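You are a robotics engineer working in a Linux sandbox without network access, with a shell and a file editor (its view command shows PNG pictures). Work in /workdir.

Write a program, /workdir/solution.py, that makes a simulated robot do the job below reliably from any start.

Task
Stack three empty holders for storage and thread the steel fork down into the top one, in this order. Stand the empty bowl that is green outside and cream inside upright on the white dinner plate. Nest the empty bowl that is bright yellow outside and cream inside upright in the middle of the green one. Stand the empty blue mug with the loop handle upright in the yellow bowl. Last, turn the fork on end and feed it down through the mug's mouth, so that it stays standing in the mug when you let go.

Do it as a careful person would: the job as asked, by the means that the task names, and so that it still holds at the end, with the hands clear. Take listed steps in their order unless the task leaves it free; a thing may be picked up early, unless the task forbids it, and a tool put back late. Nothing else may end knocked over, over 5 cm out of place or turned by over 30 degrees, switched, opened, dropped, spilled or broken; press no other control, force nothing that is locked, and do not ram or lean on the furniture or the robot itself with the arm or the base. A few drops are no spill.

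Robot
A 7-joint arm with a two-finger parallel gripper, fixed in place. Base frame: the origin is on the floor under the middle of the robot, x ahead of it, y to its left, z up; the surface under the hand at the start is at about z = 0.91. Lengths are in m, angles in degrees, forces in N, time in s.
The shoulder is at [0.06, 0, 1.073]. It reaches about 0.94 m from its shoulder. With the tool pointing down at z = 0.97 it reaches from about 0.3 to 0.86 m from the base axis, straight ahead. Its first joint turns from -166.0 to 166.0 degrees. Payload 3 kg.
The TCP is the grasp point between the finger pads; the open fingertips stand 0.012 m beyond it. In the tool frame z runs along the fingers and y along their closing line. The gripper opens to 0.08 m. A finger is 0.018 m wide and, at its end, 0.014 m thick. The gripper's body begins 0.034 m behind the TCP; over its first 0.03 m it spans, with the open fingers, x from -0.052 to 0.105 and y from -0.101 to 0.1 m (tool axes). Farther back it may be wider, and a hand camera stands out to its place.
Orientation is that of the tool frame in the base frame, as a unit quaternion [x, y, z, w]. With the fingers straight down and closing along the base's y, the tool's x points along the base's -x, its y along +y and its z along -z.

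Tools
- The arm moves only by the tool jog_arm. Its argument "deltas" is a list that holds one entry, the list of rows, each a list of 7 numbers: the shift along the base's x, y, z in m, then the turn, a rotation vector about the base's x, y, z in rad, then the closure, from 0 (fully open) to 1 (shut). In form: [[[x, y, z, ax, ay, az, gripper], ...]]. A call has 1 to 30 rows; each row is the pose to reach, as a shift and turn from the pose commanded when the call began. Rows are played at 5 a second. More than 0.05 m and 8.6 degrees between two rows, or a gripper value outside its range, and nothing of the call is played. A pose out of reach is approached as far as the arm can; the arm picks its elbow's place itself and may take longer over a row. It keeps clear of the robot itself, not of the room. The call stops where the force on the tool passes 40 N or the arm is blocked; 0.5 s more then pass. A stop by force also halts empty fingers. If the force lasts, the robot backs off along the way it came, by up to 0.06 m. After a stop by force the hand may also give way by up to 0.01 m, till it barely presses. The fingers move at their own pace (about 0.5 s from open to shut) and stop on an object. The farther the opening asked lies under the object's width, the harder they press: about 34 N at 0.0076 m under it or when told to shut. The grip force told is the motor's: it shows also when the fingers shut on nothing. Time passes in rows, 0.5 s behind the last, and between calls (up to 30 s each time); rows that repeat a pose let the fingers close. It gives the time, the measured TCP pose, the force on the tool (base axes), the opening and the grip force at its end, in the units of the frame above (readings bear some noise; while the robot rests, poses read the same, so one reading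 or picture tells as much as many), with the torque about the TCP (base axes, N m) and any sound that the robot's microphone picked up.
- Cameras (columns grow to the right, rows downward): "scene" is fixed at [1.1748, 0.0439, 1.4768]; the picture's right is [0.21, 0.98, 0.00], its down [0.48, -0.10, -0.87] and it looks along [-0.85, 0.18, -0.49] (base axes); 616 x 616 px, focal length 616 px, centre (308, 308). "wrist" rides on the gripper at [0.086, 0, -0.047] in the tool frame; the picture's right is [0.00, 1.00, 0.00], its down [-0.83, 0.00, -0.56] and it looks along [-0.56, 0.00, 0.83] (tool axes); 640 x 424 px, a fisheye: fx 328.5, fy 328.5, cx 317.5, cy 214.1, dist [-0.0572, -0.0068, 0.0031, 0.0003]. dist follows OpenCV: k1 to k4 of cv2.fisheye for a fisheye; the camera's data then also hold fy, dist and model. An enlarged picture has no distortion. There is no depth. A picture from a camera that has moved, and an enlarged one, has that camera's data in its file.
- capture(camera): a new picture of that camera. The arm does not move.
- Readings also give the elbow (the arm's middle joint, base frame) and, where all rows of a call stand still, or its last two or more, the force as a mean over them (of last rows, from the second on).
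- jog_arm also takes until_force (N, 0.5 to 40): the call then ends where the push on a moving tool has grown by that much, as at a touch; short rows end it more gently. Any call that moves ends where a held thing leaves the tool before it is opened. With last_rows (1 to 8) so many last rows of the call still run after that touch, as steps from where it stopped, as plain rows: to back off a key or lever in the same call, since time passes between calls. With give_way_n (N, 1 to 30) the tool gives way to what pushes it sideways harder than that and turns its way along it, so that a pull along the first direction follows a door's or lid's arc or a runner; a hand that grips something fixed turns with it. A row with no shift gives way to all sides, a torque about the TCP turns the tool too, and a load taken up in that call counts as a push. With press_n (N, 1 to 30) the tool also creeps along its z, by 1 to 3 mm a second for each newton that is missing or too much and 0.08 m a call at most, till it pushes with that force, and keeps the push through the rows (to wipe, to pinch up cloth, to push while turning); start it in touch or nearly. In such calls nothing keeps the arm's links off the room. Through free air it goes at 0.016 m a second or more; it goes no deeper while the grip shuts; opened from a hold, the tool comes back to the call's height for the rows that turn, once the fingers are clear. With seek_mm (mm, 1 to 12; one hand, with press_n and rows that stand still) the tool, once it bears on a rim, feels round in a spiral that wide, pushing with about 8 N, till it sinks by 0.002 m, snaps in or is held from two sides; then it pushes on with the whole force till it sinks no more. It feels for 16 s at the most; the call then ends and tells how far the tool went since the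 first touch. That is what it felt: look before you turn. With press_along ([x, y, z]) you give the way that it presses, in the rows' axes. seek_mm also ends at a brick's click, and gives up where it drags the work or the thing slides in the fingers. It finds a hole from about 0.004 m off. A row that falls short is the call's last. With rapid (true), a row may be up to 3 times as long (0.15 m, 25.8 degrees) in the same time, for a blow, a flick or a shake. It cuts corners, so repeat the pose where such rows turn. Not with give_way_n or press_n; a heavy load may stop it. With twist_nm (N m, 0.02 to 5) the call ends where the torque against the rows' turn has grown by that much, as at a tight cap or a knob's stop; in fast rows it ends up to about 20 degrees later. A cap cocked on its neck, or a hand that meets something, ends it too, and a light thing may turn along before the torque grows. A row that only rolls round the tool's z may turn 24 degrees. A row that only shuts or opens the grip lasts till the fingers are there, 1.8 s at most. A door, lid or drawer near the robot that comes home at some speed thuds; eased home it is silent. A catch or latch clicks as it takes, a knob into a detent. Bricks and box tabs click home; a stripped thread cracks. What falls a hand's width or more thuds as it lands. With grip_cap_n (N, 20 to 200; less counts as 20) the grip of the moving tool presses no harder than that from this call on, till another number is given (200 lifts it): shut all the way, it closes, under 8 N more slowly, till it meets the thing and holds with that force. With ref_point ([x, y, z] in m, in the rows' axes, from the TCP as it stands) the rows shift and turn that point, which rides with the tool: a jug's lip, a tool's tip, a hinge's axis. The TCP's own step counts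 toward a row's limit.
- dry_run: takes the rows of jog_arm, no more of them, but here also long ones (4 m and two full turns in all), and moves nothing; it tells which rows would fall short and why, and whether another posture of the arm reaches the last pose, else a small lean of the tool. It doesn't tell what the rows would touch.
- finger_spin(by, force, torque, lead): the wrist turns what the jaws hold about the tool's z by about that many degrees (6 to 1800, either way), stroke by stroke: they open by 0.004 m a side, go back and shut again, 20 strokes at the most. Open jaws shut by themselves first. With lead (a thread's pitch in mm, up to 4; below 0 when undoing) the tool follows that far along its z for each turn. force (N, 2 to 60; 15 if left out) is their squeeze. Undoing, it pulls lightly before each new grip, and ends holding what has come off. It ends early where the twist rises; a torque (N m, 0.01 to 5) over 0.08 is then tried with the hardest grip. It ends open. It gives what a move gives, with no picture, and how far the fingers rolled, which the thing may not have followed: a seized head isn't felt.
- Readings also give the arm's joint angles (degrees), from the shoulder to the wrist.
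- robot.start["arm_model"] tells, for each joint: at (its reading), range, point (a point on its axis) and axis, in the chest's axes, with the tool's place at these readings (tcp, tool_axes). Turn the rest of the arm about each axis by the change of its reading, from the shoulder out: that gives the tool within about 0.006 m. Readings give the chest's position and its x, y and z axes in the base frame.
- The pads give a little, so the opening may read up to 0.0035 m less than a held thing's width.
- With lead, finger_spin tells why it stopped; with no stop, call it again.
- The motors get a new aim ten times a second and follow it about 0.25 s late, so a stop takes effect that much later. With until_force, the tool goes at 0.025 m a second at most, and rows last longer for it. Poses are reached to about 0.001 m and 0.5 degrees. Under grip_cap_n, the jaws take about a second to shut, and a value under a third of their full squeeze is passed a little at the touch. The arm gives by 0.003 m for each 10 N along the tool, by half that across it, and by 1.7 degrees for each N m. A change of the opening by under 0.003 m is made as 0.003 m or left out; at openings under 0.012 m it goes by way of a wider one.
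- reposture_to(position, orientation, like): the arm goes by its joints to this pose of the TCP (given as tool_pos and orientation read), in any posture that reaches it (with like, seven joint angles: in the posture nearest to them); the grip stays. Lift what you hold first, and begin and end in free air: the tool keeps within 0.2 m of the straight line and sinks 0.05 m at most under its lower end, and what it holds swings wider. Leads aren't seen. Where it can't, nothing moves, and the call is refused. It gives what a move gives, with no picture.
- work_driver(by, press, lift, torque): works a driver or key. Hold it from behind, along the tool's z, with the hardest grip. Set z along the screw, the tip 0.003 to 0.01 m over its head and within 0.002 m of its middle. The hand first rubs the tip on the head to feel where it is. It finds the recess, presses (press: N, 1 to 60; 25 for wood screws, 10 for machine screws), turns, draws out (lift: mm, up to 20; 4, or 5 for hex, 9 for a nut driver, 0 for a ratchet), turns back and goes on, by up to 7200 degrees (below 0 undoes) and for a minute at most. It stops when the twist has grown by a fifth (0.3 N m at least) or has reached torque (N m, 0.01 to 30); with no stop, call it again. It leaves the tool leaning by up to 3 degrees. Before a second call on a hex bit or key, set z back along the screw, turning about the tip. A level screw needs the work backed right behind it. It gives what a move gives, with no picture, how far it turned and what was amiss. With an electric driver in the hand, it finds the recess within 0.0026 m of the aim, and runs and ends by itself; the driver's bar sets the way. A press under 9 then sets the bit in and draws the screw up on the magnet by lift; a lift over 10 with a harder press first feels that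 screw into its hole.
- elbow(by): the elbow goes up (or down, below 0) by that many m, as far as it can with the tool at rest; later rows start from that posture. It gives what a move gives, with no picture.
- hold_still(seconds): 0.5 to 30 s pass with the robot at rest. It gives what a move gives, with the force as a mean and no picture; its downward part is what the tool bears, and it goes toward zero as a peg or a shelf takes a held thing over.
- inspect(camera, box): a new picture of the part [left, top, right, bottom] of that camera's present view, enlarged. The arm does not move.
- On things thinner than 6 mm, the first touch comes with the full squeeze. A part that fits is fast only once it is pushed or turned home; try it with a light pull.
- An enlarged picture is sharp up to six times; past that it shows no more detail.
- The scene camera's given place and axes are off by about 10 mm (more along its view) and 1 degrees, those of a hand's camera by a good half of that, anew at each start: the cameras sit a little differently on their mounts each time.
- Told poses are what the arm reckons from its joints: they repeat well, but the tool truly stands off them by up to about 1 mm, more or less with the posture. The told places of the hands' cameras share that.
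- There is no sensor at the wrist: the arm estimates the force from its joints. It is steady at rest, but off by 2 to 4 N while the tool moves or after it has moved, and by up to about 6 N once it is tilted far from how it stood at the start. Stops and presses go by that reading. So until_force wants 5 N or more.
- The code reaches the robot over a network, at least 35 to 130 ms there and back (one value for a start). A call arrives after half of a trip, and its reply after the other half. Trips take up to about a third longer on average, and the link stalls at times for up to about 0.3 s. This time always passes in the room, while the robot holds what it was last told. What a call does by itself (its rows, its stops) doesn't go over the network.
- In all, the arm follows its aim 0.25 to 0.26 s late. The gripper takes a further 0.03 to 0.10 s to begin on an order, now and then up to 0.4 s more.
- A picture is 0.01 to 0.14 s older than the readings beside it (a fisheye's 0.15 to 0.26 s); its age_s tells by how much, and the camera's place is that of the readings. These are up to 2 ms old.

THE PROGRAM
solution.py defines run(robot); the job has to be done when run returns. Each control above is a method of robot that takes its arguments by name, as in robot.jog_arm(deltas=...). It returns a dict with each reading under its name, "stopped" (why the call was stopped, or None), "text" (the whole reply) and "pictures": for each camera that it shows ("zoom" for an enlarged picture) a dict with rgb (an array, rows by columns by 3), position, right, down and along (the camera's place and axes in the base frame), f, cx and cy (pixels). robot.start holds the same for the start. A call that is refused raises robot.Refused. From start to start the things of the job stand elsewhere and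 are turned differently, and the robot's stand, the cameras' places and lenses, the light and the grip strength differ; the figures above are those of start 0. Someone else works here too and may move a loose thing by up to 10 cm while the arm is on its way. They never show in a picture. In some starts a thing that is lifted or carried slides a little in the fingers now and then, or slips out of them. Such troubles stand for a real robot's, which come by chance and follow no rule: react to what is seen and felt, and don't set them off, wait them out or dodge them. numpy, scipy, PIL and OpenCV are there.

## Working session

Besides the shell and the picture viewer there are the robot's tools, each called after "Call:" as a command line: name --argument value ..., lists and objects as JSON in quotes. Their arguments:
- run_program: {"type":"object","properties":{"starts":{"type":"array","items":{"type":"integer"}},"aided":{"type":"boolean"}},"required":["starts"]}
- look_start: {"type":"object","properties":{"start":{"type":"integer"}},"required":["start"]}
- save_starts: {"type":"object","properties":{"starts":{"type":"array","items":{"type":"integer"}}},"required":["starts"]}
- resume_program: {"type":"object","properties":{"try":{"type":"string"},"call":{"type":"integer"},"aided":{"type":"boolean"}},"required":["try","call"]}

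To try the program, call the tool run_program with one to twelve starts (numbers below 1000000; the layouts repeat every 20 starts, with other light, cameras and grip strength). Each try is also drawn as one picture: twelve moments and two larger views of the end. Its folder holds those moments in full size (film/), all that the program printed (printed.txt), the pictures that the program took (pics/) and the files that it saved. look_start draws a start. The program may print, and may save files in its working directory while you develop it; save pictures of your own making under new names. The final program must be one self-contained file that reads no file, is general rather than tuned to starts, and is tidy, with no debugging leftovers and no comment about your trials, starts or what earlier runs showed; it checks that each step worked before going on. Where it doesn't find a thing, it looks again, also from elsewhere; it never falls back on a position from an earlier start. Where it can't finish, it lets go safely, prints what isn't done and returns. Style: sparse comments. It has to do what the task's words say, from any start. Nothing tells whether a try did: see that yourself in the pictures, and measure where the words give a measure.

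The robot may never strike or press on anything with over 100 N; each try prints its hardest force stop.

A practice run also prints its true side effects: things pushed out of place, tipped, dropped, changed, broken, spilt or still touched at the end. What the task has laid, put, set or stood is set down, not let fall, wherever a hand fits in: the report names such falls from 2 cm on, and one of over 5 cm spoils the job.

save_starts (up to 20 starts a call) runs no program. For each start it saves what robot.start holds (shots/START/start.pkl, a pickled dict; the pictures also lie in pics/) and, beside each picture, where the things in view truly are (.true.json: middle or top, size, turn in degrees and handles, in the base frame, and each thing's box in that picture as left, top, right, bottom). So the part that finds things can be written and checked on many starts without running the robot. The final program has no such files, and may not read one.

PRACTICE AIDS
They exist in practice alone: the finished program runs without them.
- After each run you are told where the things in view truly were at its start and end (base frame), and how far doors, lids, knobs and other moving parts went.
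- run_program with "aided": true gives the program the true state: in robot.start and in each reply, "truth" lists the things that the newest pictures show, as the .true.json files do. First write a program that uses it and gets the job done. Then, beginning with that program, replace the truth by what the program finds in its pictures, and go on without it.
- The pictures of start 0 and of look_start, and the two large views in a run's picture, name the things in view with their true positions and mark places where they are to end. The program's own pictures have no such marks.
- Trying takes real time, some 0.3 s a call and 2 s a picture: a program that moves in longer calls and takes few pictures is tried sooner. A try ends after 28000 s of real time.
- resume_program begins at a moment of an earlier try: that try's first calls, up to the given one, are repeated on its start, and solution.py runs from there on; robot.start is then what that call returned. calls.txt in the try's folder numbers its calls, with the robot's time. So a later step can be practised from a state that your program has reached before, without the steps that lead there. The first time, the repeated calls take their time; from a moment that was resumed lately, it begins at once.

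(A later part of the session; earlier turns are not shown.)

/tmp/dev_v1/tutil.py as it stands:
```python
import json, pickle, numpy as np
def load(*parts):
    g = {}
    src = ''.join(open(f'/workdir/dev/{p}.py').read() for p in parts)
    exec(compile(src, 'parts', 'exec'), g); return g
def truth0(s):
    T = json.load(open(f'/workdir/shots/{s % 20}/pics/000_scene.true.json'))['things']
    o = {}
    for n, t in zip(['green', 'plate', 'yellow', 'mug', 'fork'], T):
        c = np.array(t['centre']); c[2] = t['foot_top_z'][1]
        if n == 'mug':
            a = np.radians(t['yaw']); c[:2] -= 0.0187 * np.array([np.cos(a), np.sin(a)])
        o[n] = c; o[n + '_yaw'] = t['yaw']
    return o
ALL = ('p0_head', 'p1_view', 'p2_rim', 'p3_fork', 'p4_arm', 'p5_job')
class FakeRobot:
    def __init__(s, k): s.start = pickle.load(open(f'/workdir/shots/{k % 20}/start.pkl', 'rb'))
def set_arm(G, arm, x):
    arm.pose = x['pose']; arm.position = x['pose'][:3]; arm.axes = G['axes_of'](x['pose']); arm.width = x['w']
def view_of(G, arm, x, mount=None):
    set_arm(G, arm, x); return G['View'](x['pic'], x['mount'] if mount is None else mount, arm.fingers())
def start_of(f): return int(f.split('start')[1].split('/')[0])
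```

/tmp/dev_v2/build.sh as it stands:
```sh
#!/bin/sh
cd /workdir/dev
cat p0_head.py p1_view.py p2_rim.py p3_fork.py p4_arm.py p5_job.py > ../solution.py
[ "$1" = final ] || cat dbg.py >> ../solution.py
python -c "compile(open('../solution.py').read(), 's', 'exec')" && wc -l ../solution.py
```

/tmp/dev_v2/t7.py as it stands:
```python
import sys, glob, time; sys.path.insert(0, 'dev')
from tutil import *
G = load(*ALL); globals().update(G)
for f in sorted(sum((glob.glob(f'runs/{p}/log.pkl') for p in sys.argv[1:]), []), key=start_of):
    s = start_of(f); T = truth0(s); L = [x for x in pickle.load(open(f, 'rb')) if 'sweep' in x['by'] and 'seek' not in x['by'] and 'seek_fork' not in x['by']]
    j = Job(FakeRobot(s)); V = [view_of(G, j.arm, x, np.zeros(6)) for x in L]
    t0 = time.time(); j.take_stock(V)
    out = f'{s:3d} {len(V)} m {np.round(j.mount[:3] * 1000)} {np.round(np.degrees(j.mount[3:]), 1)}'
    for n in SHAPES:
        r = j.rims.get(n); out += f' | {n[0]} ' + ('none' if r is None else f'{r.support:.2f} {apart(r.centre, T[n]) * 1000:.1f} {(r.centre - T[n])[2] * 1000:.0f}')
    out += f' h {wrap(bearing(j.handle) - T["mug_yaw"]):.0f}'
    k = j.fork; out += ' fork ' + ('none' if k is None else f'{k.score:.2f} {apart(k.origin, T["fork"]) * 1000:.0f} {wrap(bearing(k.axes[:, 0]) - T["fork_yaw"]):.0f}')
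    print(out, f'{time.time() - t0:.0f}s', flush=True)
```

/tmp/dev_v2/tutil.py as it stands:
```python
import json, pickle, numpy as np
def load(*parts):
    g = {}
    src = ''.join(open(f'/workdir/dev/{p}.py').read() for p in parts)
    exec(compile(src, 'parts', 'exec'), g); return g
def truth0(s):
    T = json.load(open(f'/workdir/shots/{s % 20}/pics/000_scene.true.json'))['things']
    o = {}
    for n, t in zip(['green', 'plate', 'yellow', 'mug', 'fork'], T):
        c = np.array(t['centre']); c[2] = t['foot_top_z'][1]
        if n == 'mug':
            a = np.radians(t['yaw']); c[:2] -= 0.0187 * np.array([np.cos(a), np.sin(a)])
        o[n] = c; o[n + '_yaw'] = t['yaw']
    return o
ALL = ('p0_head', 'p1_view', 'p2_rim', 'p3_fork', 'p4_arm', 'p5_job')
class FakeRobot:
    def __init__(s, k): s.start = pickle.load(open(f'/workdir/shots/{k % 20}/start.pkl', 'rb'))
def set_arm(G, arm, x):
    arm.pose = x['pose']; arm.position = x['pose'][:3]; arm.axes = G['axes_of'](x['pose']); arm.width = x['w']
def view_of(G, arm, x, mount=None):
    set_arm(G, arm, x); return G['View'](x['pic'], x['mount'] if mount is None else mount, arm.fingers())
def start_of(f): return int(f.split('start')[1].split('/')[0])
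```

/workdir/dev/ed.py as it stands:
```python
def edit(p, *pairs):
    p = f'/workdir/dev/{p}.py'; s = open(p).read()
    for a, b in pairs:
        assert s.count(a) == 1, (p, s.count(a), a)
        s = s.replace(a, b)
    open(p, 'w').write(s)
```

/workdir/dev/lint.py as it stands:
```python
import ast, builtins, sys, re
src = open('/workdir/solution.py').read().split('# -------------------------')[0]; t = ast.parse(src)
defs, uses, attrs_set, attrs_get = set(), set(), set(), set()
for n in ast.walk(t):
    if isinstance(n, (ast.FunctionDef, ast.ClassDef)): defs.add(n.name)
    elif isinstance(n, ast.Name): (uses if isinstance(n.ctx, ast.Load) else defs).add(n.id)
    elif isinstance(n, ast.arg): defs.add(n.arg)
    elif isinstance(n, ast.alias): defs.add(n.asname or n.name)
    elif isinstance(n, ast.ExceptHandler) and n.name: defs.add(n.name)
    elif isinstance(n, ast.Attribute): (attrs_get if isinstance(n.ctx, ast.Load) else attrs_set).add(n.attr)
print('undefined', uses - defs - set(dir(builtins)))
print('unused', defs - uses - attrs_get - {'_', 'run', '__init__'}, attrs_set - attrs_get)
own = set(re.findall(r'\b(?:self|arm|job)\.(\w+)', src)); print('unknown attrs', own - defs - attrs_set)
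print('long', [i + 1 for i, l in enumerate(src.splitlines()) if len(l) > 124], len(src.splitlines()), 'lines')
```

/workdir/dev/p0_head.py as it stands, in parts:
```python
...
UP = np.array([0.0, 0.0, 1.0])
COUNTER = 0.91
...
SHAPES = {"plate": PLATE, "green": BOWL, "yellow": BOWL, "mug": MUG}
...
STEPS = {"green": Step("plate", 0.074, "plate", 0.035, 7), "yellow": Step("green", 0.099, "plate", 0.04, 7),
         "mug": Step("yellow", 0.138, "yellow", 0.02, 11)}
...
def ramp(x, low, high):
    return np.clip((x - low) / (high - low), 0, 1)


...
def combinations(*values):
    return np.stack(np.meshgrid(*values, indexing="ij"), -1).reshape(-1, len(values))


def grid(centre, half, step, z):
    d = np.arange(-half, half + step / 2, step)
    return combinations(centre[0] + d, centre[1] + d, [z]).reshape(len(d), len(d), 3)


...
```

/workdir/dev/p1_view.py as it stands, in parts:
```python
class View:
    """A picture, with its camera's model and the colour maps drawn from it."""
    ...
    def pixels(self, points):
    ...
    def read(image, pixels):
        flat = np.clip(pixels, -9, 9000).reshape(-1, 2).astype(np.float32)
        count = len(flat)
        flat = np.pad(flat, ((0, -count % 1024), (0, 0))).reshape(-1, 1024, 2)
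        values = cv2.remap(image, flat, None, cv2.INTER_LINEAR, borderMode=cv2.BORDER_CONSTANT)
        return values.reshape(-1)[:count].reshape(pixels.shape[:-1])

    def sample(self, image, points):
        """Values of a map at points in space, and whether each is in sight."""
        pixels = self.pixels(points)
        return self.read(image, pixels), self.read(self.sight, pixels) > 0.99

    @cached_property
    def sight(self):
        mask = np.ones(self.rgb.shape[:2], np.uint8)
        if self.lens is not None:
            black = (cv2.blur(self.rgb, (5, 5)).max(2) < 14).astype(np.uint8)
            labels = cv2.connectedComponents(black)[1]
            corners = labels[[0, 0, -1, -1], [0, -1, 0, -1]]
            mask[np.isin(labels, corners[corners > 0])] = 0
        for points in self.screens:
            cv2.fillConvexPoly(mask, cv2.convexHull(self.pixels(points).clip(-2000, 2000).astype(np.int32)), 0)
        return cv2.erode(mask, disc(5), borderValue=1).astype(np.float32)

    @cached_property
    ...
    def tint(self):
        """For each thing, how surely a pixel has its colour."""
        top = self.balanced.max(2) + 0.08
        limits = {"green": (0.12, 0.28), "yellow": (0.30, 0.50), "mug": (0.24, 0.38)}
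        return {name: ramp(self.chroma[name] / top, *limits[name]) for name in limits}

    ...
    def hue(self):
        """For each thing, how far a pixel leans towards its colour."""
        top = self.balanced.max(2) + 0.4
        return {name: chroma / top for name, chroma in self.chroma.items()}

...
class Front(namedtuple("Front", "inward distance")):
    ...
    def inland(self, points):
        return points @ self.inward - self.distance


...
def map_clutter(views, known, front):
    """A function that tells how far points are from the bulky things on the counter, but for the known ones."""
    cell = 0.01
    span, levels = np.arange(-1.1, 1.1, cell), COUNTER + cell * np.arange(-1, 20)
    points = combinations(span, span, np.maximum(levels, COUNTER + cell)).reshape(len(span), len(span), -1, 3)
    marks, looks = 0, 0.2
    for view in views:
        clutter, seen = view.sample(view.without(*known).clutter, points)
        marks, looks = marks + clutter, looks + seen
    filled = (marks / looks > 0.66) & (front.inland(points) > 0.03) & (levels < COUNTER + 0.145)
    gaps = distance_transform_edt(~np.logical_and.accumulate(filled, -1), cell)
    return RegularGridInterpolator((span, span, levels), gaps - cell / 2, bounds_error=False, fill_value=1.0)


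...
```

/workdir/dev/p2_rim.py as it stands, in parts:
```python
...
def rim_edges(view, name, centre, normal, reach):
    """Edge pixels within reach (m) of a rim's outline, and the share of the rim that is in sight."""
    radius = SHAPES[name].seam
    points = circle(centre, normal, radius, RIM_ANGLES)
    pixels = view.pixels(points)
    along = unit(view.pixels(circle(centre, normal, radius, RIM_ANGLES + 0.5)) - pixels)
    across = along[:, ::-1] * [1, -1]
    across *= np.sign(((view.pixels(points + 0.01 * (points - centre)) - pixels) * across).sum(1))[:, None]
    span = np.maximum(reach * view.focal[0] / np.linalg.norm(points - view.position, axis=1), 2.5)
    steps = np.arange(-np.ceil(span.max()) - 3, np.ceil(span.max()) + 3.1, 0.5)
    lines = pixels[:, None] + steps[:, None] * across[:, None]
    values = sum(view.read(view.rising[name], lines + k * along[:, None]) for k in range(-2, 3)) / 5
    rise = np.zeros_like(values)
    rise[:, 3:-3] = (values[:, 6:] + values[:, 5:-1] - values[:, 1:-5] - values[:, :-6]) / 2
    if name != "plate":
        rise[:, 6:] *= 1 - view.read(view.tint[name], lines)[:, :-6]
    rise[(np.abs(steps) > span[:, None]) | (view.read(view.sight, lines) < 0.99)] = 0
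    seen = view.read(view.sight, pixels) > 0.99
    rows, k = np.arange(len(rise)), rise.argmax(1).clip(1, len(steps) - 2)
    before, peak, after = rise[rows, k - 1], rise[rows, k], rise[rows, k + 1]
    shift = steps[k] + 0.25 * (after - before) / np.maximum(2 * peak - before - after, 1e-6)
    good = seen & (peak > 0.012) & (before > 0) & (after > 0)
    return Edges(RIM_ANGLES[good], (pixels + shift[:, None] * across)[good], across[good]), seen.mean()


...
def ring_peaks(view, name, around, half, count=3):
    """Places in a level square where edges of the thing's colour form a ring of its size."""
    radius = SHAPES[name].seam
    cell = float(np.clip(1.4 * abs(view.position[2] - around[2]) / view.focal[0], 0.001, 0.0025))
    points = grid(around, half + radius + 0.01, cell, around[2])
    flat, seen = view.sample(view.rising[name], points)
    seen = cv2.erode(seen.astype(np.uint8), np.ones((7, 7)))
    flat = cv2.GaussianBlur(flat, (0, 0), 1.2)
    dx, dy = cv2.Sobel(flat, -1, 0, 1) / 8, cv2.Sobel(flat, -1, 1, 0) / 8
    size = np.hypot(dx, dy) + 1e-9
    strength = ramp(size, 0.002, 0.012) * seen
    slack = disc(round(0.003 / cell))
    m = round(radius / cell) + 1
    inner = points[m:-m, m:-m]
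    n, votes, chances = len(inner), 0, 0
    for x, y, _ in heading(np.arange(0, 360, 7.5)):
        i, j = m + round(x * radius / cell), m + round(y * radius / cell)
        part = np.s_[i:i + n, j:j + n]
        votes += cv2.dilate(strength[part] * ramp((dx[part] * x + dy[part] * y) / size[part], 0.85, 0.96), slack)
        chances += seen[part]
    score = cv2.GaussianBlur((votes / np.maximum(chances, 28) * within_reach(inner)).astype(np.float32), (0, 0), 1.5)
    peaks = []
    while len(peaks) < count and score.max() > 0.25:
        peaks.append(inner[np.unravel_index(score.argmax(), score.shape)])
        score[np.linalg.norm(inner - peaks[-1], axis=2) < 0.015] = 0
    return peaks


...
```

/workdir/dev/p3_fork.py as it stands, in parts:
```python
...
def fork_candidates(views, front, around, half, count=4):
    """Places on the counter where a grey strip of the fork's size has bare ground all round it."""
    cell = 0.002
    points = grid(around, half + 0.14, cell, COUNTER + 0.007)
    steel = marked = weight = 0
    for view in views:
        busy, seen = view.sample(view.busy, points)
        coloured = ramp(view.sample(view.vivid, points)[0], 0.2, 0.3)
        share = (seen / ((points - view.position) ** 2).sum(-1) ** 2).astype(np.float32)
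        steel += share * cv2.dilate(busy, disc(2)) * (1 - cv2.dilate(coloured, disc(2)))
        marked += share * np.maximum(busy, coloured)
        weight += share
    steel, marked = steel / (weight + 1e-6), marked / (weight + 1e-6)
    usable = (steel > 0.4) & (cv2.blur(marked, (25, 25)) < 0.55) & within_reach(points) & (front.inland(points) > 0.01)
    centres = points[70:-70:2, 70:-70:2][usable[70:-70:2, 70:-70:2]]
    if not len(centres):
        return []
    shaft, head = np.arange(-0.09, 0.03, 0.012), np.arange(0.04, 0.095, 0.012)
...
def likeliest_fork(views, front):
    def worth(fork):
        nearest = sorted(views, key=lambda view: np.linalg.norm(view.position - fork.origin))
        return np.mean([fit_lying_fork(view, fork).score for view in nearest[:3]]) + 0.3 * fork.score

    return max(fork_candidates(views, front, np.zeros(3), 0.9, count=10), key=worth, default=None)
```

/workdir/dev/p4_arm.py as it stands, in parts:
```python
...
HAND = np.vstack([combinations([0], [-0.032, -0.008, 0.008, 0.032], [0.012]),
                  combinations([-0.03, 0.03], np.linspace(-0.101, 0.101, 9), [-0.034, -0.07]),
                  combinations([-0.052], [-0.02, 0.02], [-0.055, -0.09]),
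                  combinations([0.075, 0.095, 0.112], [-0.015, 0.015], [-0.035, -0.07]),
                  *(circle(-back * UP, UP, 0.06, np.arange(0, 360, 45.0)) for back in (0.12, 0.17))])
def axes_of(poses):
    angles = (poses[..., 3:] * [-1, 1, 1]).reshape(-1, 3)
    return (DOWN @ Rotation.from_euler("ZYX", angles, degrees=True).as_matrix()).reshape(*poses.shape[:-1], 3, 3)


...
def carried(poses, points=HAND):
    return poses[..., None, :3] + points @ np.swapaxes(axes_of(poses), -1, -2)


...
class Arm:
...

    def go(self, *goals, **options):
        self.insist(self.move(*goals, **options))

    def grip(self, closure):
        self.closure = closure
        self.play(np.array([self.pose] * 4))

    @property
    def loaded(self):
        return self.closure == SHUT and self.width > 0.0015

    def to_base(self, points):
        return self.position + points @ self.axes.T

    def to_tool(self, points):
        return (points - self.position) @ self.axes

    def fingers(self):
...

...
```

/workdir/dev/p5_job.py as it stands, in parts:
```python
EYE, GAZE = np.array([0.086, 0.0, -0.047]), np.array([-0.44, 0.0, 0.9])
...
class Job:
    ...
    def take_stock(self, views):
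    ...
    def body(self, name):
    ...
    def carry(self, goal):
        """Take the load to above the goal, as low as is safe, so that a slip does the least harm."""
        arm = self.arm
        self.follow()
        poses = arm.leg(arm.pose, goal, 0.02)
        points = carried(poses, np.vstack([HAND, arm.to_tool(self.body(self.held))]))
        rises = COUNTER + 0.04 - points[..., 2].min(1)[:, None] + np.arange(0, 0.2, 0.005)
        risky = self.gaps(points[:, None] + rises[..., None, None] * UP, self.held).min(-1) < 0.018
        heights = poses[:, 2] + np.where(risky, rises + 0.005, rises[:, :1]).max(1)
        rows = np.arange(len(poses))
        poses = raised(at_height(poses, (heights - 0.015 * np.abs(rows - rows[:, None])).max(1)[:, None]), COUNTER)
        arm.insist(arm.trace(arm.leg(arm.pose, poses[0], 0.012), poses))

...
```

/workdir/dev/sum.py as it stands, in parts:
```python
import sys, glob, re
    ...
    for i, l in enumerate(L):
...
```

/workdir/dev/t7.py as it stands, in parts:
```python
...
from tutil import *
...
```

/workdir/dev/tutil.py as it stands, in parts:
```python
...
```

View /tmp/a.png

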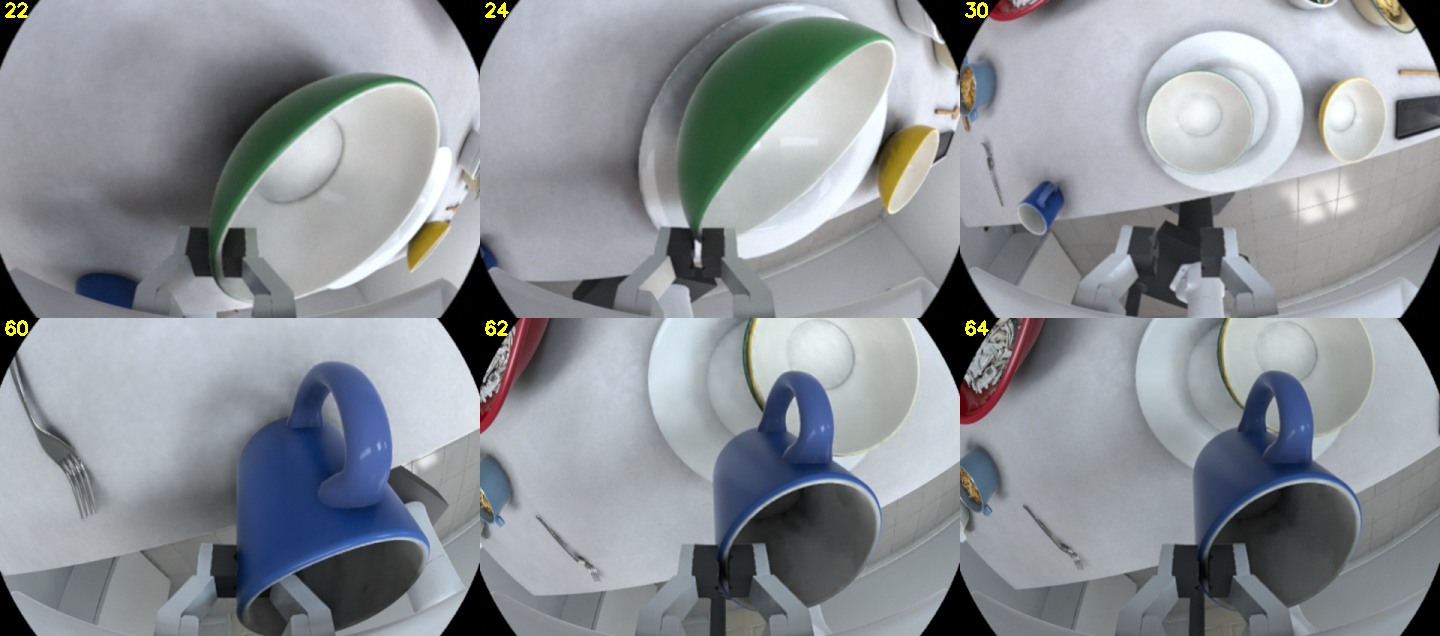

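```bash
cd /workdir && cat > dev/t24.py <<'EOF'
import sys, glob; sys.path.insert(0, 'dev')
from tutil import *
G = load(*ALL); globals().update(G)
for f in sorted(glob.glob('runs/02[1234]_*/log.pkl')):
    L = pickle.load(open(f, 'rb')); base = None
    for x in L:
        if x['held'] not in STEPS: base = None; continue
        t = x['truth'][x['held']]; c = (np.array(t['centre']) - x['pose'][:3]) @ axes_of(x['pose'])
        if x['by'][-2] == 'pick': base = c, x['w']; continue
        if base and x['w'] > 0.001:
            d = (c - base[0]) * 1000
            if np.abs(d).max() > 4.5: print(f[5:-8], x['n'], x['held'], d.round(), 'tilt', t['tilt'], 'w', base[1], x['w'])
            base = None
EOF
python dev/t24.py; cat > /tmp/mem.py <<'EOF'
import sys, resource, time; sys.path.insert(0, 'dev')
from tutil import *
G = load(*ALL); globals().update(G)
L = [x for x in pickle.load(open('runs/024_start32/log.pkl', 'rb')) if 'survey' in x['by']]
j = Job(FakeRobot(12)); V = [view_of(G, j.arm, x, np.zeros(6)) for x in L]
def wrapf(n):
    f = G[n]
    def g(*a, **k):
        t = time.time(); o = f(*a, **k); print(n, resource.getrusage(0).ru_maxrss // 1024, 'MB', round(time.time() - t, 1)); return o
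    G[n] = g
for n in ('calibrate', 'find_front', 'likeliest_fork', 'map_clutter', 'fork_candidates'): wrapf(n)
print(len(V), resource.getrusage(0).ru_maxrss // 1024); j.take_stock(V)
EOF
python /tmp/mem.py
```

```text
021_start2 28 green [-1.  1.  7.] tilt 2 w 0.0031 0.0031
021_start3 55 yellow [-0.  5. 16.] tilt 4 w 0.0044 0.0034
022_start4 69 mug [-3.  1.  8.] tilt 1 w 0.0059 0.0042
024_start21 24 green [ 33. -16.  23.] tilt 25 w 0.0048 0.004
024_start26 62 mug [-10.  -1.  25.] tilt 12 w 0.005 0.0042
6 119
calibrate 278 MB 0.2
calibrate 286 MB 0.2
find_front 286 MB 0.3
fork_candidates 417 MB 2.3
likeliest_fork 417 MB 5.8
map_clutter 417 MB 0.6
```

```bash
cd /workdir && cat runs/024_start31/pics/002_wrist.json | head -c 600; cat > /tmp/mem2.py <<'EOF'
import sys, resource, time, glob; sys.path.insert(0, 'dev')
from tutil import *
from PIL import Image
G = load(*ALL); globals().update(G)
j = Job(FakeRobot(11)); V = []
for p in sorted(glob.glob('runs/024_start31/pics/*_wrist.png'))[1:]:
    d = json.load(open(p[:-3] + 'json')); d['rgb'] = np.array(Image.open(p).convert('RGB'))
    ax = np.column_stack([d['right'], d['down'], d['along']]) @ np.linalg.inv(np.column_stack([[0, 1, 0], [-.83, 0, -.56], [-.56, 0, .83]]))
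    j.arm.axes = ax; j.arm.position = np.array(d['position']) - ax @ EYE
    V.append(View(d, np.zeros(6), j.arm.fingers()))
def wrapf(n):
    f = G[n]
    def g(*a, **k):
        t = time.time(); o = f(*a, **k); print(n, resource.getrusage(0).ru_maxrss // 1024, 'MB', round(time.time() - t, 1)); return o
    G[n] = g
for n in ('calibrate', 'find_front', 'likeliest_fork', 'map_clutter', 'fork_candidates'): wrapf(n)
print(len(V), resource.getrusage(0).ru_maxrss // 1024); j.take_stock(V); print(j.front, j.fork.origin)
EOF
python /tmp/mem2.py; dmesg 2>/dev/null | tail -5; cat /sys/fs/cgroup/memory.events 2>/dev/null
```

```text
{"position": [0.006, 0.4591, 1.3147], "right": [-0.7262, 0.6875, -0.0003], "down": [0.5696, 0.6021, 0.5595], "along": [0.3848, 0.4061, -0.8288], "f": 328.5, "cx": 317.5, "cy": 214.1, "fy": 328.5, "dist": [-0.0572, -0.0068, 0.0031, 0.0003], "model": "fisheye", "age_s": 0.21}8 109
calibrate 324 MB 0.3
calibrate 333 MB 0.2
find_front 333 MB 0.4
fork_candidates 470 MB 2.4
likeliest_fork 470 MB 5.5
map_clutter 470 MB 0.8
Front(inward=array([0.70710678, 0.70710678, 0.        ]), distance=np.float64(0.37)) [0.068 0.604 0.91 ]
```

```bash
cd /workdir/dev && python - <<'EOF'
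from ed import edit
edit('p1_view',
('''    @cached_property
    def chroma(self):''', '''    @property
    def chroma(self):'''),
('''        return {name: ramp(self.chroma[name] / top, *limits[name]) for name in limits}''',
 '''        return {name: ramp(chroma / top, *limits[name]) for name, chroma in self.chroma.items()}'''),
('''    @cached_property
    def rising(self):
        """For each thing, a map that steps up outwards across its rim."""
        return {"plate": -0.6 * self.light, **{name: hue - 0.12 * self.light for name, hue in self.hue.items()}}
''', '''    def rising(self, name):
        """A map that steps up outwards across a thing's rim."""
        return -0.6 * self.light if name == "plate" else self.hue[name] - 0.12 * self.light
'''),
('''        pixels = self.pixels(points)
        return self.read(image, pixels), self.read(self.sight, pixels) > 0.99
''', '''        pixels = np.concatenate([self.pixels(part) for part in np.array_split(points, points.size // 200000 + 1)])
        return self.read(image, pixels), self.read(self.sight, pixels) > 0.99
'''),
('''    points = combinations(span, span, np.maximum(levels, COUNTER + cell)).reshape(len(span), len(span), -1, 3)
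''', '''    feet = combinations(span, span, [0]).reshape(len(span), len(span), 3)
    on_counter = front.inland(feet) > 0.03
    points = feet[on_counter][:, None] + np.maximum(levels, COUNTER + cell)[:, None] * UP
'''),
('''    filled = (marks / looks > 0.66) & (front.inland(points) > 0.03) & (levels < COUNTER + 0.145)
    gaps = distance_transform_edt(~np.logical_and.accumulate(filled, -1), cell)
''', '''    filled = np.zeros((*on_counter.shape, len(levels)), bool)
    filled[on_counter] = np.logical_and.accumulate(marks / looks > 0.66, -1) & (levels < COUNTER + 0.145)
    gaps = distance_transform_edt(~filled, cell)
'''))
edit('p2_rim',
('''    values = sum(view.read(view.rising[name], lines + k * along[:, None]) for k in range(-2, 3)) / 5''',
 '''    values = view.read(view.rising(name), lines + np.arange(-2, 3)[:, None, None, None] * along[:, None]).mean(0)'''),
('view.sample(view.rising[name], points)', 'view.sample(view.rising(name), points)'))
edit('p3_fork',
('''    points = grid(around, half + 0.14, cell, COUNTER + 0.007)
''', '''    points = grid(around, half + 0.14, cell, COUNTER + 0.007).astype(np.float32)
'''),
('''        share = (seen / ((points - view.position) ** 2).sum(-1) ** 2).astype(np.float32)
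''', '''        share = seen / ((points - np.float32(view.position)) ** 2).sum(-1) ** 2
'''),
('fork_candidates(views, front, np.zeros(3), 0.9, count=10)', 'fork_candidates(views, front, 0.3 * front.inward, 0.72, count=10)'))
edit('p5_job',
('''        points = carried(poses, np.vstack([HAND, arm.to_tool(self.body(self.held))]))
        rises = COUNTER + 0.04 - points[..., 2].min(1)[:, None] + np.arange(0, 0.2, 0.005)
''', '''        load = arm.to_tool(self.body(self.held))
        slack = 0.012 + (SHAPES[self.held].bite if self.held in SHAPES else 0.01)  # how far it can slide and be held
        points = carried(poses, np.vstack([HAND, load, load + slack * UP]))
        rises = COUNTER + 0.02 - points[..., 2].min(1)[:, None] + np.arange(0, 0.22, 0.005)
'''), ('.min(-1) < 0.018', '.min(-1) < 0.015'))
EOF
cd ..; sh dev/build.sh; python dev/lint.py; python /tmp/mem2.py; python dev/t22.py runs/024_start{21,26}| grep -v -E "^map|^ " | head -5;  python dev/t7.py '023_*' '022_*' | sed -e 's/.*h /h /' | tr '\n' ';'
```

```text
1373 ../solution.py
undefined set()
unused set() set()
unknown attrs {'__dict__', 'inward'}
long [] 1267 lines
8 109
calibrate 258 MB 0.2
calibrate 266 MB 0.2
find_front 266 MB 0.3
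fork_candidates 304 MB 1.6
likeliest_fork 304 MB 4.5
map_clutter 327 MB 0.3
Front(inward=array([0.70710678, 0.70710678, 0.        ]), distance=np.float64(0.37)) [0.06413203 0.608132   0.91      ]
024_start21 green 17 0.0s 0.029 [4 4 4 4 6 6 6 6 6 6 6 6 6]
024_start21 green 7 0.0s 0.019 [5 5]
024_start21 yellow 16 0.0s 0.030 [ 4  5  6  8  9 11 11 11 11 11 11 11]
024_start21 yellow 16 0.0s 0.030 [ 6  8  9 11 11 11 11 11 11 11]
024_start21 mug 27 0.1s 0.032 [ 5  5  5  5  5  5  5  5  5  7  8 10 11 13 14 14 14 14 14 14 14 14]
h 3 fork 0.78 9 0 20s;h -1 fork 0.86 8 -2 17s;h 1 fork 0.76 7 -1 16s;h 0 fork 0.80 6 2 16s;h -3 fork 0.84 8 1 16s;h -2 fork 0.82 6 -1 16s;h -17 fork 0.80 9 -1 15s;h 2 fork 0.81 11 0 16s;h 0 fork 0.74 10 -2 14s;h -2 fork 0.89 5 1 15s;h -3 fork 0.78 4 -4 20s;h 2 fork 0.84 4 -3 16s;h -2 fork 0.75 6 -2 14s;h 0 fork 0.86 8 1 16s;h -48 fork 0.90 3 2 16s;h 1 fork 0.69 9 3 16s;
```

Call:
run_program --starts '[21,26,31,33,35,36,37,38,39,40,41,42]' --aided true

```text
start 21: the program ran to its end; ended at 219 s after 97 calls; force stops 0; side effects: none; picture: runs/025_start21/film.png
truly, at the start (base frame, m): cereal bowl middle [0.44, 0.571, 0.944], turned 137.0 degrees; dinner plate middle [0.564, 0.359, 0.922], turned -45.0 degrees; cereal bowl middle [0.708, 0.125, 0.944], turned 137.0 degrees; mug middle [0.254, 0.524, 0.957], turned -10.0 degrees; fork middle [0.166, 0.721, 0.921], turned 26.0 degrees
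truly, at the end (base frame, m): cereal bowl middle [0.567, 0.355, 0.95], turned 117.0 degrees; dinner plate middle [0.564, 0.359, 0.922], turned -45.0 degrees; cereal bowl middle [0.568, 0.357, 0.975], turned 145.0 degrees; mug middle [0.58, 0.354, 1.001], turned -15.0 degrees; fork middle [0.58, 0.379, 1.041], turned -130.0 degrees
truly, parts that move: top worktop unit drawer slides from 0 (shut) to 475 (open) mm: 0 at the start, 0 to 0 on the way, 0 at the end

cpu 30

start 26: the program ran to its end; ended at 265 s after 124 calls; force stops 0; side effects: none; picture: runs/025_start26/film.png
truly, at the start (base frame, m): cereal bowl middle [0.316, 0.568, 0.944], turned -80.0 degrees; dinner plate middle [0.526, 0.354, 0.922], turned -44.0 degrees; cereal bowl middle [0.605, 0.068, 0.944], turned 141.0 degrees; mug middle [0.188, 0.409, 0.957], turned 28.0 degrees; fork middle [0.157, 0.597, 0.921], turned -134.0 degrees; ramekin middle [0.746, 0.286, 0.939], turned -45.0 degrees; chip bowl middle [0.87, 0.163, 0.953], turned -45.0 degrees
truly, at the end (base frame, m): cereal bowl middle [0.526, 0.357, 0.95], turned -121.0 degrees; dinner plate middle [0.526, 0.354, 0.922], turned -44.0 degrees; cereal bowl middle [0.526, 0.353, 0.975], turned 142.0 degrees; mug middle [0.538, 0.358, 1.001], turned 18.0 degrees; fork middle [0.547, 0.345, 1.042], turned 166.0 degrees; ramekin middle [0.746, 0.286, 0.939], turned -45.0 degrees
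Trying again: the load slipped out of the fingers
cpu 33

start 31: the program ran to its end; ended at 203 s after 97 calls; force stops 0; side effects: none; picture: runs/025_start31/film.png
truly, at the start (base frame, m): cereal bowl middle [0.306, 0.54, 0.944], turned 49.0 degrees; dinner plate middle [0.457, 0.323, 0.922], turned -45.0 degrees; cereal bowl middle [0.612, 0.007, 0.944], turned 44.0 degrees; mug middle [0.203, 0.399, 0.957], turned -168.0 degrees; fork middle [0.073, 0.609, 0.921], turned 32.0 degrees
truly, at the end (base frame, m): cereal bowl middle [0.457, 0.322, 0.95], turned 9.0 degrees; dinner plate middle [0.457, 0.323, 0.922], turned -45.0 degrees; cereal bowl middle [0.453, 0.322, 0.975], turned 45.0 degrees; mug middle [0.442, 0.319, 1.002], turned -166.0 degrees; fork middle [0.435, 0.312, 1.042], turned 24.0 degrees

cpu 35

start 33: the program ran to its end; ended at 266 s after 139 calls; force stops 0; side effects: none; picture: runs/025_start33/film.png
truly, at the start (base frame, m): cereal bowl middle [0.375, 0.587, 0.944], turned -45.0 degrees; dinner plate middle [0.559, 0.352, 0.922], turned 125.0 degrees; cereal bowl middle [0.728, 0.059, 0.944], turned -67.0 degrees; mug middle [0.269, 0.48, 0.957], turned 43.0 degrees; fork middle [0.128, 0.692, 0.921], turned -5.0 degrees
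truly, at the end (base frame, m): cereal bowl middle [0.557, 0.354, 0.95], turned -79.0 degrees; dinner plate middle [0.559, 0.352, 0.922], turned 125.0 degrees; cereal bowl middle [0.556, 0.354, 0.975], turned -67.0 degrees; mug middle [0.563, 0.363, 1.001], turned 49.0 degrees; fork middle [0.556, 0.377, 1.041], turned -97.0 degrees; ramekin middle [0.817, 0.286, 0.939], turned -45.0 degrees
truly, parts that move: top worktop unit drawer slides from 0 (shut) to 475 (open) mm: 0 at the start, 0 to 0 on the way, 0 at the end; second worktop unit drawer slides from 0 (shut) to 475 (open) mm: 0 at the start, 0 to 0 on the way, 0 at the end
Trying again: the load slipped out of the fingers; Trying again: the load slipped out of the fingers; Trying again: the load slipped out of the fingers
cpu 32

start 35: the program ran to its end; ended at 247 s after 112 calls; force stops 0; side effects: none; picture: runs/025_start35/film.png
truly, at the start (base frame, m): cereal bowl middle [0.424, 0.632, 0.944], turned -64.0 degrees; dinner plate middle [0.528, 0.394, 0.922], turned -45.0 degrees; cereal bowl middle [0.669, 0.103, 0.944], turned 133.0 degrees; mug middle [0.262, 0.512, 0.957], turned -35.0 degrees; fork middle [0.21, 0.783, 0.921], turned 141.0 degrees
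truly, at the end (base frame, m): cereal bowl middle [0.53, 0.393, 0.95], turned -65.0 degrees; dinner plate middle [0.528, 0.394, 0.922], turned -45.0 degrees; cereal bowl middle [0.527, 0.393, 0.975], turned 127.0 degrees; mug middle [0.538, 0.387, 1.001], turned -33.0 degrees; fork middle [0.549, 0.389, 1.042], turned 158.0 degrees
truly, parts that move: top worktop unit drawer slides from 0 (shut) to 475 (open) mm: 0 at the start, 0 to 0 on the way, 0 at the end; left pan cupboard door turns from 0 (shut) to 108 (open) degrees: 0 at the start, 0 to 0 on the way, 0 at the end

cpu 30

start 36: the program ran to its end; ended at 212 s after 102 calls; force stops 0; side effects: none; picture: runs/025_start36/film.png
truly, at the start (base frame, m): cereal bowl middle [0.4, 0.585, 0.944], turned 148.0 degrees; dinner plate middle [0.528, 0.323, 0.922], turned -45.0 degrees; cereal bowl middle [0.637, 0.073, 0.944], turned 51.0 degrees; mug middle [0.243, 0.488, 0.957], turned 142.0 degrees; fork middle [0.19, 0.577, 0.921], turned 52.0 degrees
truly, at the end (base frame, m): cereal bowl middle [0.532, 0.331, 0.95], turned 121.0 degrees; dinner plate middle [0.528, 0.323, 0.922], turned -45.0 degrees; cereal bowl middle [0.53, 0.332, 0.975], turned 51.0 degrees; mug middle [0.521, 0.34, 1.002], turned 141.0 degrees; fork middle [0.509, 0.335, 1.042], turned -14.0 degrees
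truly, parts that move: top worktop unit drawer slides from 0 (shut) to 475 (open) mm: 0 at the start, 0 to 0 on the way, 0 at the end; left pan cupboard door turns from 0 (shut) to 108 (open) degrees: 0 at the start, 0 to 0 on the way, 0 at the end
Trying again: the yellow bowl is no longer where it was
cpu 30

start 37: the program ran to its end; ended at 251 s after 126 calls; force stops 0; side effects: plate was pushed out of place; picture: runs/025_start37/film.png
truly, at the start (base frame, m): cereal bowl middle [0.39, 0.615, 0.944], turned 132.0 degrees; dinner plate middle [0.564, 0.359, 0.922], turned -45.0 degrees; cereal bowl middle [0.73, 0.195, 0.944], turned -129.0 degrees; mug middle [0.244, 0.5, 0.957], turned -180.0 degrees; fork middle [0.176, 0.595, 0.921], turned 54.0 degrees
truly, at the end (base frame, m): cereal bowl middle [0.603, 0.213, 0.95], turned 116.0 degrees; dinner plate middle [0.602, 0.214, 0.922], turned -61.0 degrees; cereal bowl middle [0.601, 0.212, 0.975], turned -70.0 degrees; mug middle [0.59, 0.214, 1.002], turned 175.0 degrees; fork middle [0.581, 0.22, 1.042], turned -10.0 degrees
Trying again: the load slipped out of the fingers; Trying again: the load slipped out of the fingers
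cpu 32

start 38: the program ran to its end; ended at 205 s after 95 calls; force stops 0; side effects: none; picture: runs/025_start38/film.png
truly, at the start (base frame, m): cereal bowl middle [0.441, 0.561, 0.944], turned -138.0 degrees; dinner plate middle [0.528, 0.323, 0.922], turned -45.0 degrees; cereal bowl middle [0.674, 0.114, 0.944], turned -41.0 degrees; mug middle [0.222, 0.449, 0.957], turned -30.0 degrees; fork middle [0.258, 0.545, 0.921], turned -37.0 degrees
truly, at the end (base frame, m): cereal bowl middle [0.529, 0.324, 0.95], turned -159.0 degrees; dinner plate middle [0.528, 0.323, 0.922], turned -45.0 degrees; cereal bowl middle [0.528, 0.324, 0.975], turned -33.0 degrees; mug middle [0.537, 0.316, 1.002], turned -40.0 degrees; fork middle [0.549, 0.325, 1.042], turned 171.0 degrees; ramekin middle [0.817, 0.286, 0.939], turned -45.0 degrees
truly, parts that move: left pan cupboard door turns from 0 (shut) to 108 (open) degrees: 0 at the start, 0 to 0 on the way, 0 at the end

cpu 29

start 39: the program ran to its end; ended at 246 s after 114 calls; force stops 0; side effects: none; picture: runs/025_start39/film.png
truly, at the start (base frame, m): cereal bowl middle [0.351, 0.612, 0.944], turned -158.0 degrees; dinner plate middle [0.475, 0.3, 0.922], turned -42.0 degrees; cereal bowl middle [0.655, 0.093, 0.944], turned -134.0 degrees; mug middle [0.194, 0.713, 0.957], turned 135.0 degrees; fork middle [0.088, 0.704, 0.921], turned -40.0 degrees
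truly, at the end (base frame, m): cereal bowl middle [0.472, 0.301, 0.95], turned 163.0 degrees; dinner plate middle [0.475, 0.3, 0.922], turned -41.0 degrees; cereal bowl middle [0.472, 0.303, 0.975], turned -137.0 degrees; mug middle [0.462, 0.31, 1.001], turned 145.0 degrees; fork middle [0.452, 0.311, 1.042], turned -28.0 degrees

cpu 34

start 40: the program ran to its end; ended at 249 s after 118 calls; force stops 0; side effects: none; picture: runs/025_start40/film.png
truly, at the start (base frame, m): cereal bowl middle [0.386, 0.482, 0.944], turned 161.0 degrees; dinner plate middle [0.528, 0.252, 0.922], turned -45.0 degrees; cereal bowl middle [0.686, 0.12, 0.944], turned -45.0 degrees; mug middle [0.203, 0.384, 0.957], turned 134.0 degrees; fork middle [0.191, 0.536, 0.921], turned -137.0 degrees
truly, at the end (base frame, m): cereal bowl middle [0.531, 0.252, 0.95], turned 140.0 degrees; dinner plate middle [0.528, 0.252, 0.922], turned -45.0 degrees; cereal bowl middle [0.527, 0.252, 0.975], turned -41.0 degrees; mug middle [0.519, 0.262, 1.002], turned 126.0 degrees; fork middle [0.519, 0.271, 1.042], turned -65.0 degrees
Trying again: the green bowl is no longer where it was
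cpu 30

start 41: the program ran to its end; ended at 202 s after 95 calls; force stops 0; side effects: none; picture: runs/025_start41/film.png
truly, at the start (base frame, m): cereal bowl middle [0.44, 0.571, 0.944], turned 137.0 degrees; dinner plate middle [0.564, 0.359, 0.922], turned -45.0 degrees; cereal bowl middle [0.708, 0.125, 0.944], turned 137.0 degrees; mug middle [0.254, 0.524, 0.957], turned -10.0 degrees; fork middle [0.166, 0.721, 0.921], turned 26.0 degrees
truly, at the end (base frame, m): cereal bowl middle [0.563, 0.36, 0.95], turned 117.0 degrees; dinner plate middle [0.564, 0.359, 0.922], turned -45.0 degrees; cereal bowl middle [0.564, 0.362, 0.975], turned 128.0 degrees; mug middle [0.577, 0.36, 1.001], turned -12.0 degrees; fork middle [0.583, 0.35, 1.041], turned 156.0 degrees
truly, parts that move: top worktop unit drawer slides from 0 (shut) to 475 (open) mm: 0 at the start, 0 to 0 on the way, 0 at the end

cpu 29

start 42: the program ran to its end; ended at 355 s after 166 calls; force stops 0; side effects: spoon tray was pushed out of place; picture: runs/025_start42/film.png
truly, at the start (base frame, m): cereal bowl middle [0.36, 0.632, 0.944], turned -133.0 degrees; dinner plate middle [0.457, 0.304, 0.922], turned -43.0 degrees; cereal bowl middle [0.627, 0.097, 0.944], turned 4.0 degrees; mug middle [0.18, 0.545, 0.957], turned 133.0 degrees; fork middle [0.173, 0.774, 0.921], turned -32.0 degrees
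truly, at the end (base frame, m): cereal bowl middle [0.458, 0.304, 0.95], turned -134.0 degrees; dinner plate middle [0.457, 0.304, 0.922], turned -43.0 degrees; cereal bowl middle [0.457, 0.302, 0.975], turned 1.0 degrees; mug middle [0.451, 0.313, 1.001], turned 122.0 degrees; fork middle [0.173, 0.774, 0.921], turned -32.0 degrees; spoon rest middle [0.647, 0.142, 0.932], turned -17.0 degrees; chip bowl middle [0.905, 0.198, 0.953], turned -45.0 degrees; ramekin middle [0.781, 0.322, 0.939], turned -45.0 degrees; wooden spoon middle [0.926, -0.063, 0.918], turned -45.0 degrees
truly, parts that move: kitchen scale tare button slides from 0 (shut) to 2 (open) mm: -0 at the start, -0 to -0 on the way, -0 at the end; food cupboard door turns from 0 (shut) to 108 (open) degrees: 0 at the start, 0 to 0 on the way, 0 at the end; right pan cupboard door turns from 0 (shut) to 108 (open) degrees: 0 at the start, 0 to 0 on the way, 0 at the end
Trying again: the fork is no longer where it was; Trying again: the fork is no longer where it was; Trying again: the fork is no longer where it was; Trying again: stopped in row 3: the force on the tool change; Trying again: stopped in row 4: the force on the tool change; Trying again: the fork is no longer where it was; Trying again: the fork is no longer where it was; Trying again: the fork is no longer where it was; Not done: fork (the fork could not be set in place)
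cpu 46
```

```bash
cd /workdir; python dev/sum.py 025
```

```text
== 025_start21
== 025_start26
  SLIP after 97 214.9 check_fork fork row 6 ['[0.2191, 0.5706, 0.9913]'] []
== 025_start31
== 025_start33
  SLIP after 83 170.6 check_fork fork row 8 ['[0.1507, 0.6867, 1.1272]'] ['~ fork moved [ 0.018 -0.003 -0.143] tilt 0']
  SLIP after 97 193.7 check_fork fork row 9 ['[0.0718, 0.7065, 1.0757]'] ['~ fork moved [-0.034  0.009  0.   ] tilt 0']
  SLIP after 111 216.5 check_fork fork row 9 ['[0.0429, 0.7135, 1.076]'] ['~ fork moved [-0.035  0.009  0.   ] tilt 0']
== 025_start35
== 025_start36
   38 95.6 pick raised Trouble('the yellow bowl is no longer where it was')
== 025_start37
  SLIP after 22 61.4 pick green row 11 ['[0.4908, 0.4832, 1.0118]'] ['~ green moved [ 0.046 -0.045 -0.001] tilt 0', '~ plate moved [ 0.038 -0.146  0.   ] tilt 0']
   39 88.8 aim w 0.0048 yaw 174 green sup 0.00 tilt 20/17 e [ 0. -12. -6.] | plate sup 0.85 tilt 2/0 e [-12. 18. 14.] |
  SLIP after 41 92.1 aim green row 7 ['[0.5565, 0.2796, 1.0824]'] ['~ green moved [-0.013  0.018 -0.082] tilt 0']
== 025_start38
== 025_start39
== 025_start40
   19 60.6 pick raised Trouble('the green bowl is no longer where it was')
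== 025_start41
== 025_start42
  SLIP after 83 189.7 pick_fork fork row 7 ['[0.7797, -0.1303, 1.0081]'] ['~ spoon rest moved [-0.007 -0.001  0.   ] tilt 0']
   108 237.4 pick_fork raised Trouble('the fork is no longer where it was')
   116 256.3 pick_fork raised Trouble('the fork is no longer where it was')
   124 276.0 pick_fork raised Trouble('the fork is no longer where it was')
   ! call 132 stop stopped in row 3: the force on the tool changed by as much as was asked; the commanded pos at [0.5604, 0.1233, 0.9486] F [-0.3, -0.5, 4.4] w 0.032
   132 290.9 pick_fork raised Blocked("stopped in row 3: the force on the tool changed by as much as was asked; the commanded pose now lies on the row's line, as far along a
   ! call 140 stop stopped in row 4: the force on the tool changed by as much as was asked; the commanded pos at [0.6605, 0.1789, 0.9443] F [0.0, 1.0, 2.7] w 0.032
   140 306.2 pick_fork raised Blocked("stopped in row 4: the force on the tool changed by as much as was asked; the commanded pose now lies on the row's line, as far along a
   147 318.0 pick_fork raised Trouble('the fork is no longer where it was')
   155 337.6 pick_fork raised Trouble('the fork is no longer where it was')
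   162 349.8 pick_fork raised Trouble('the fork is no longer where it was')
   Not done: fork (the fork could not be set in place)
```

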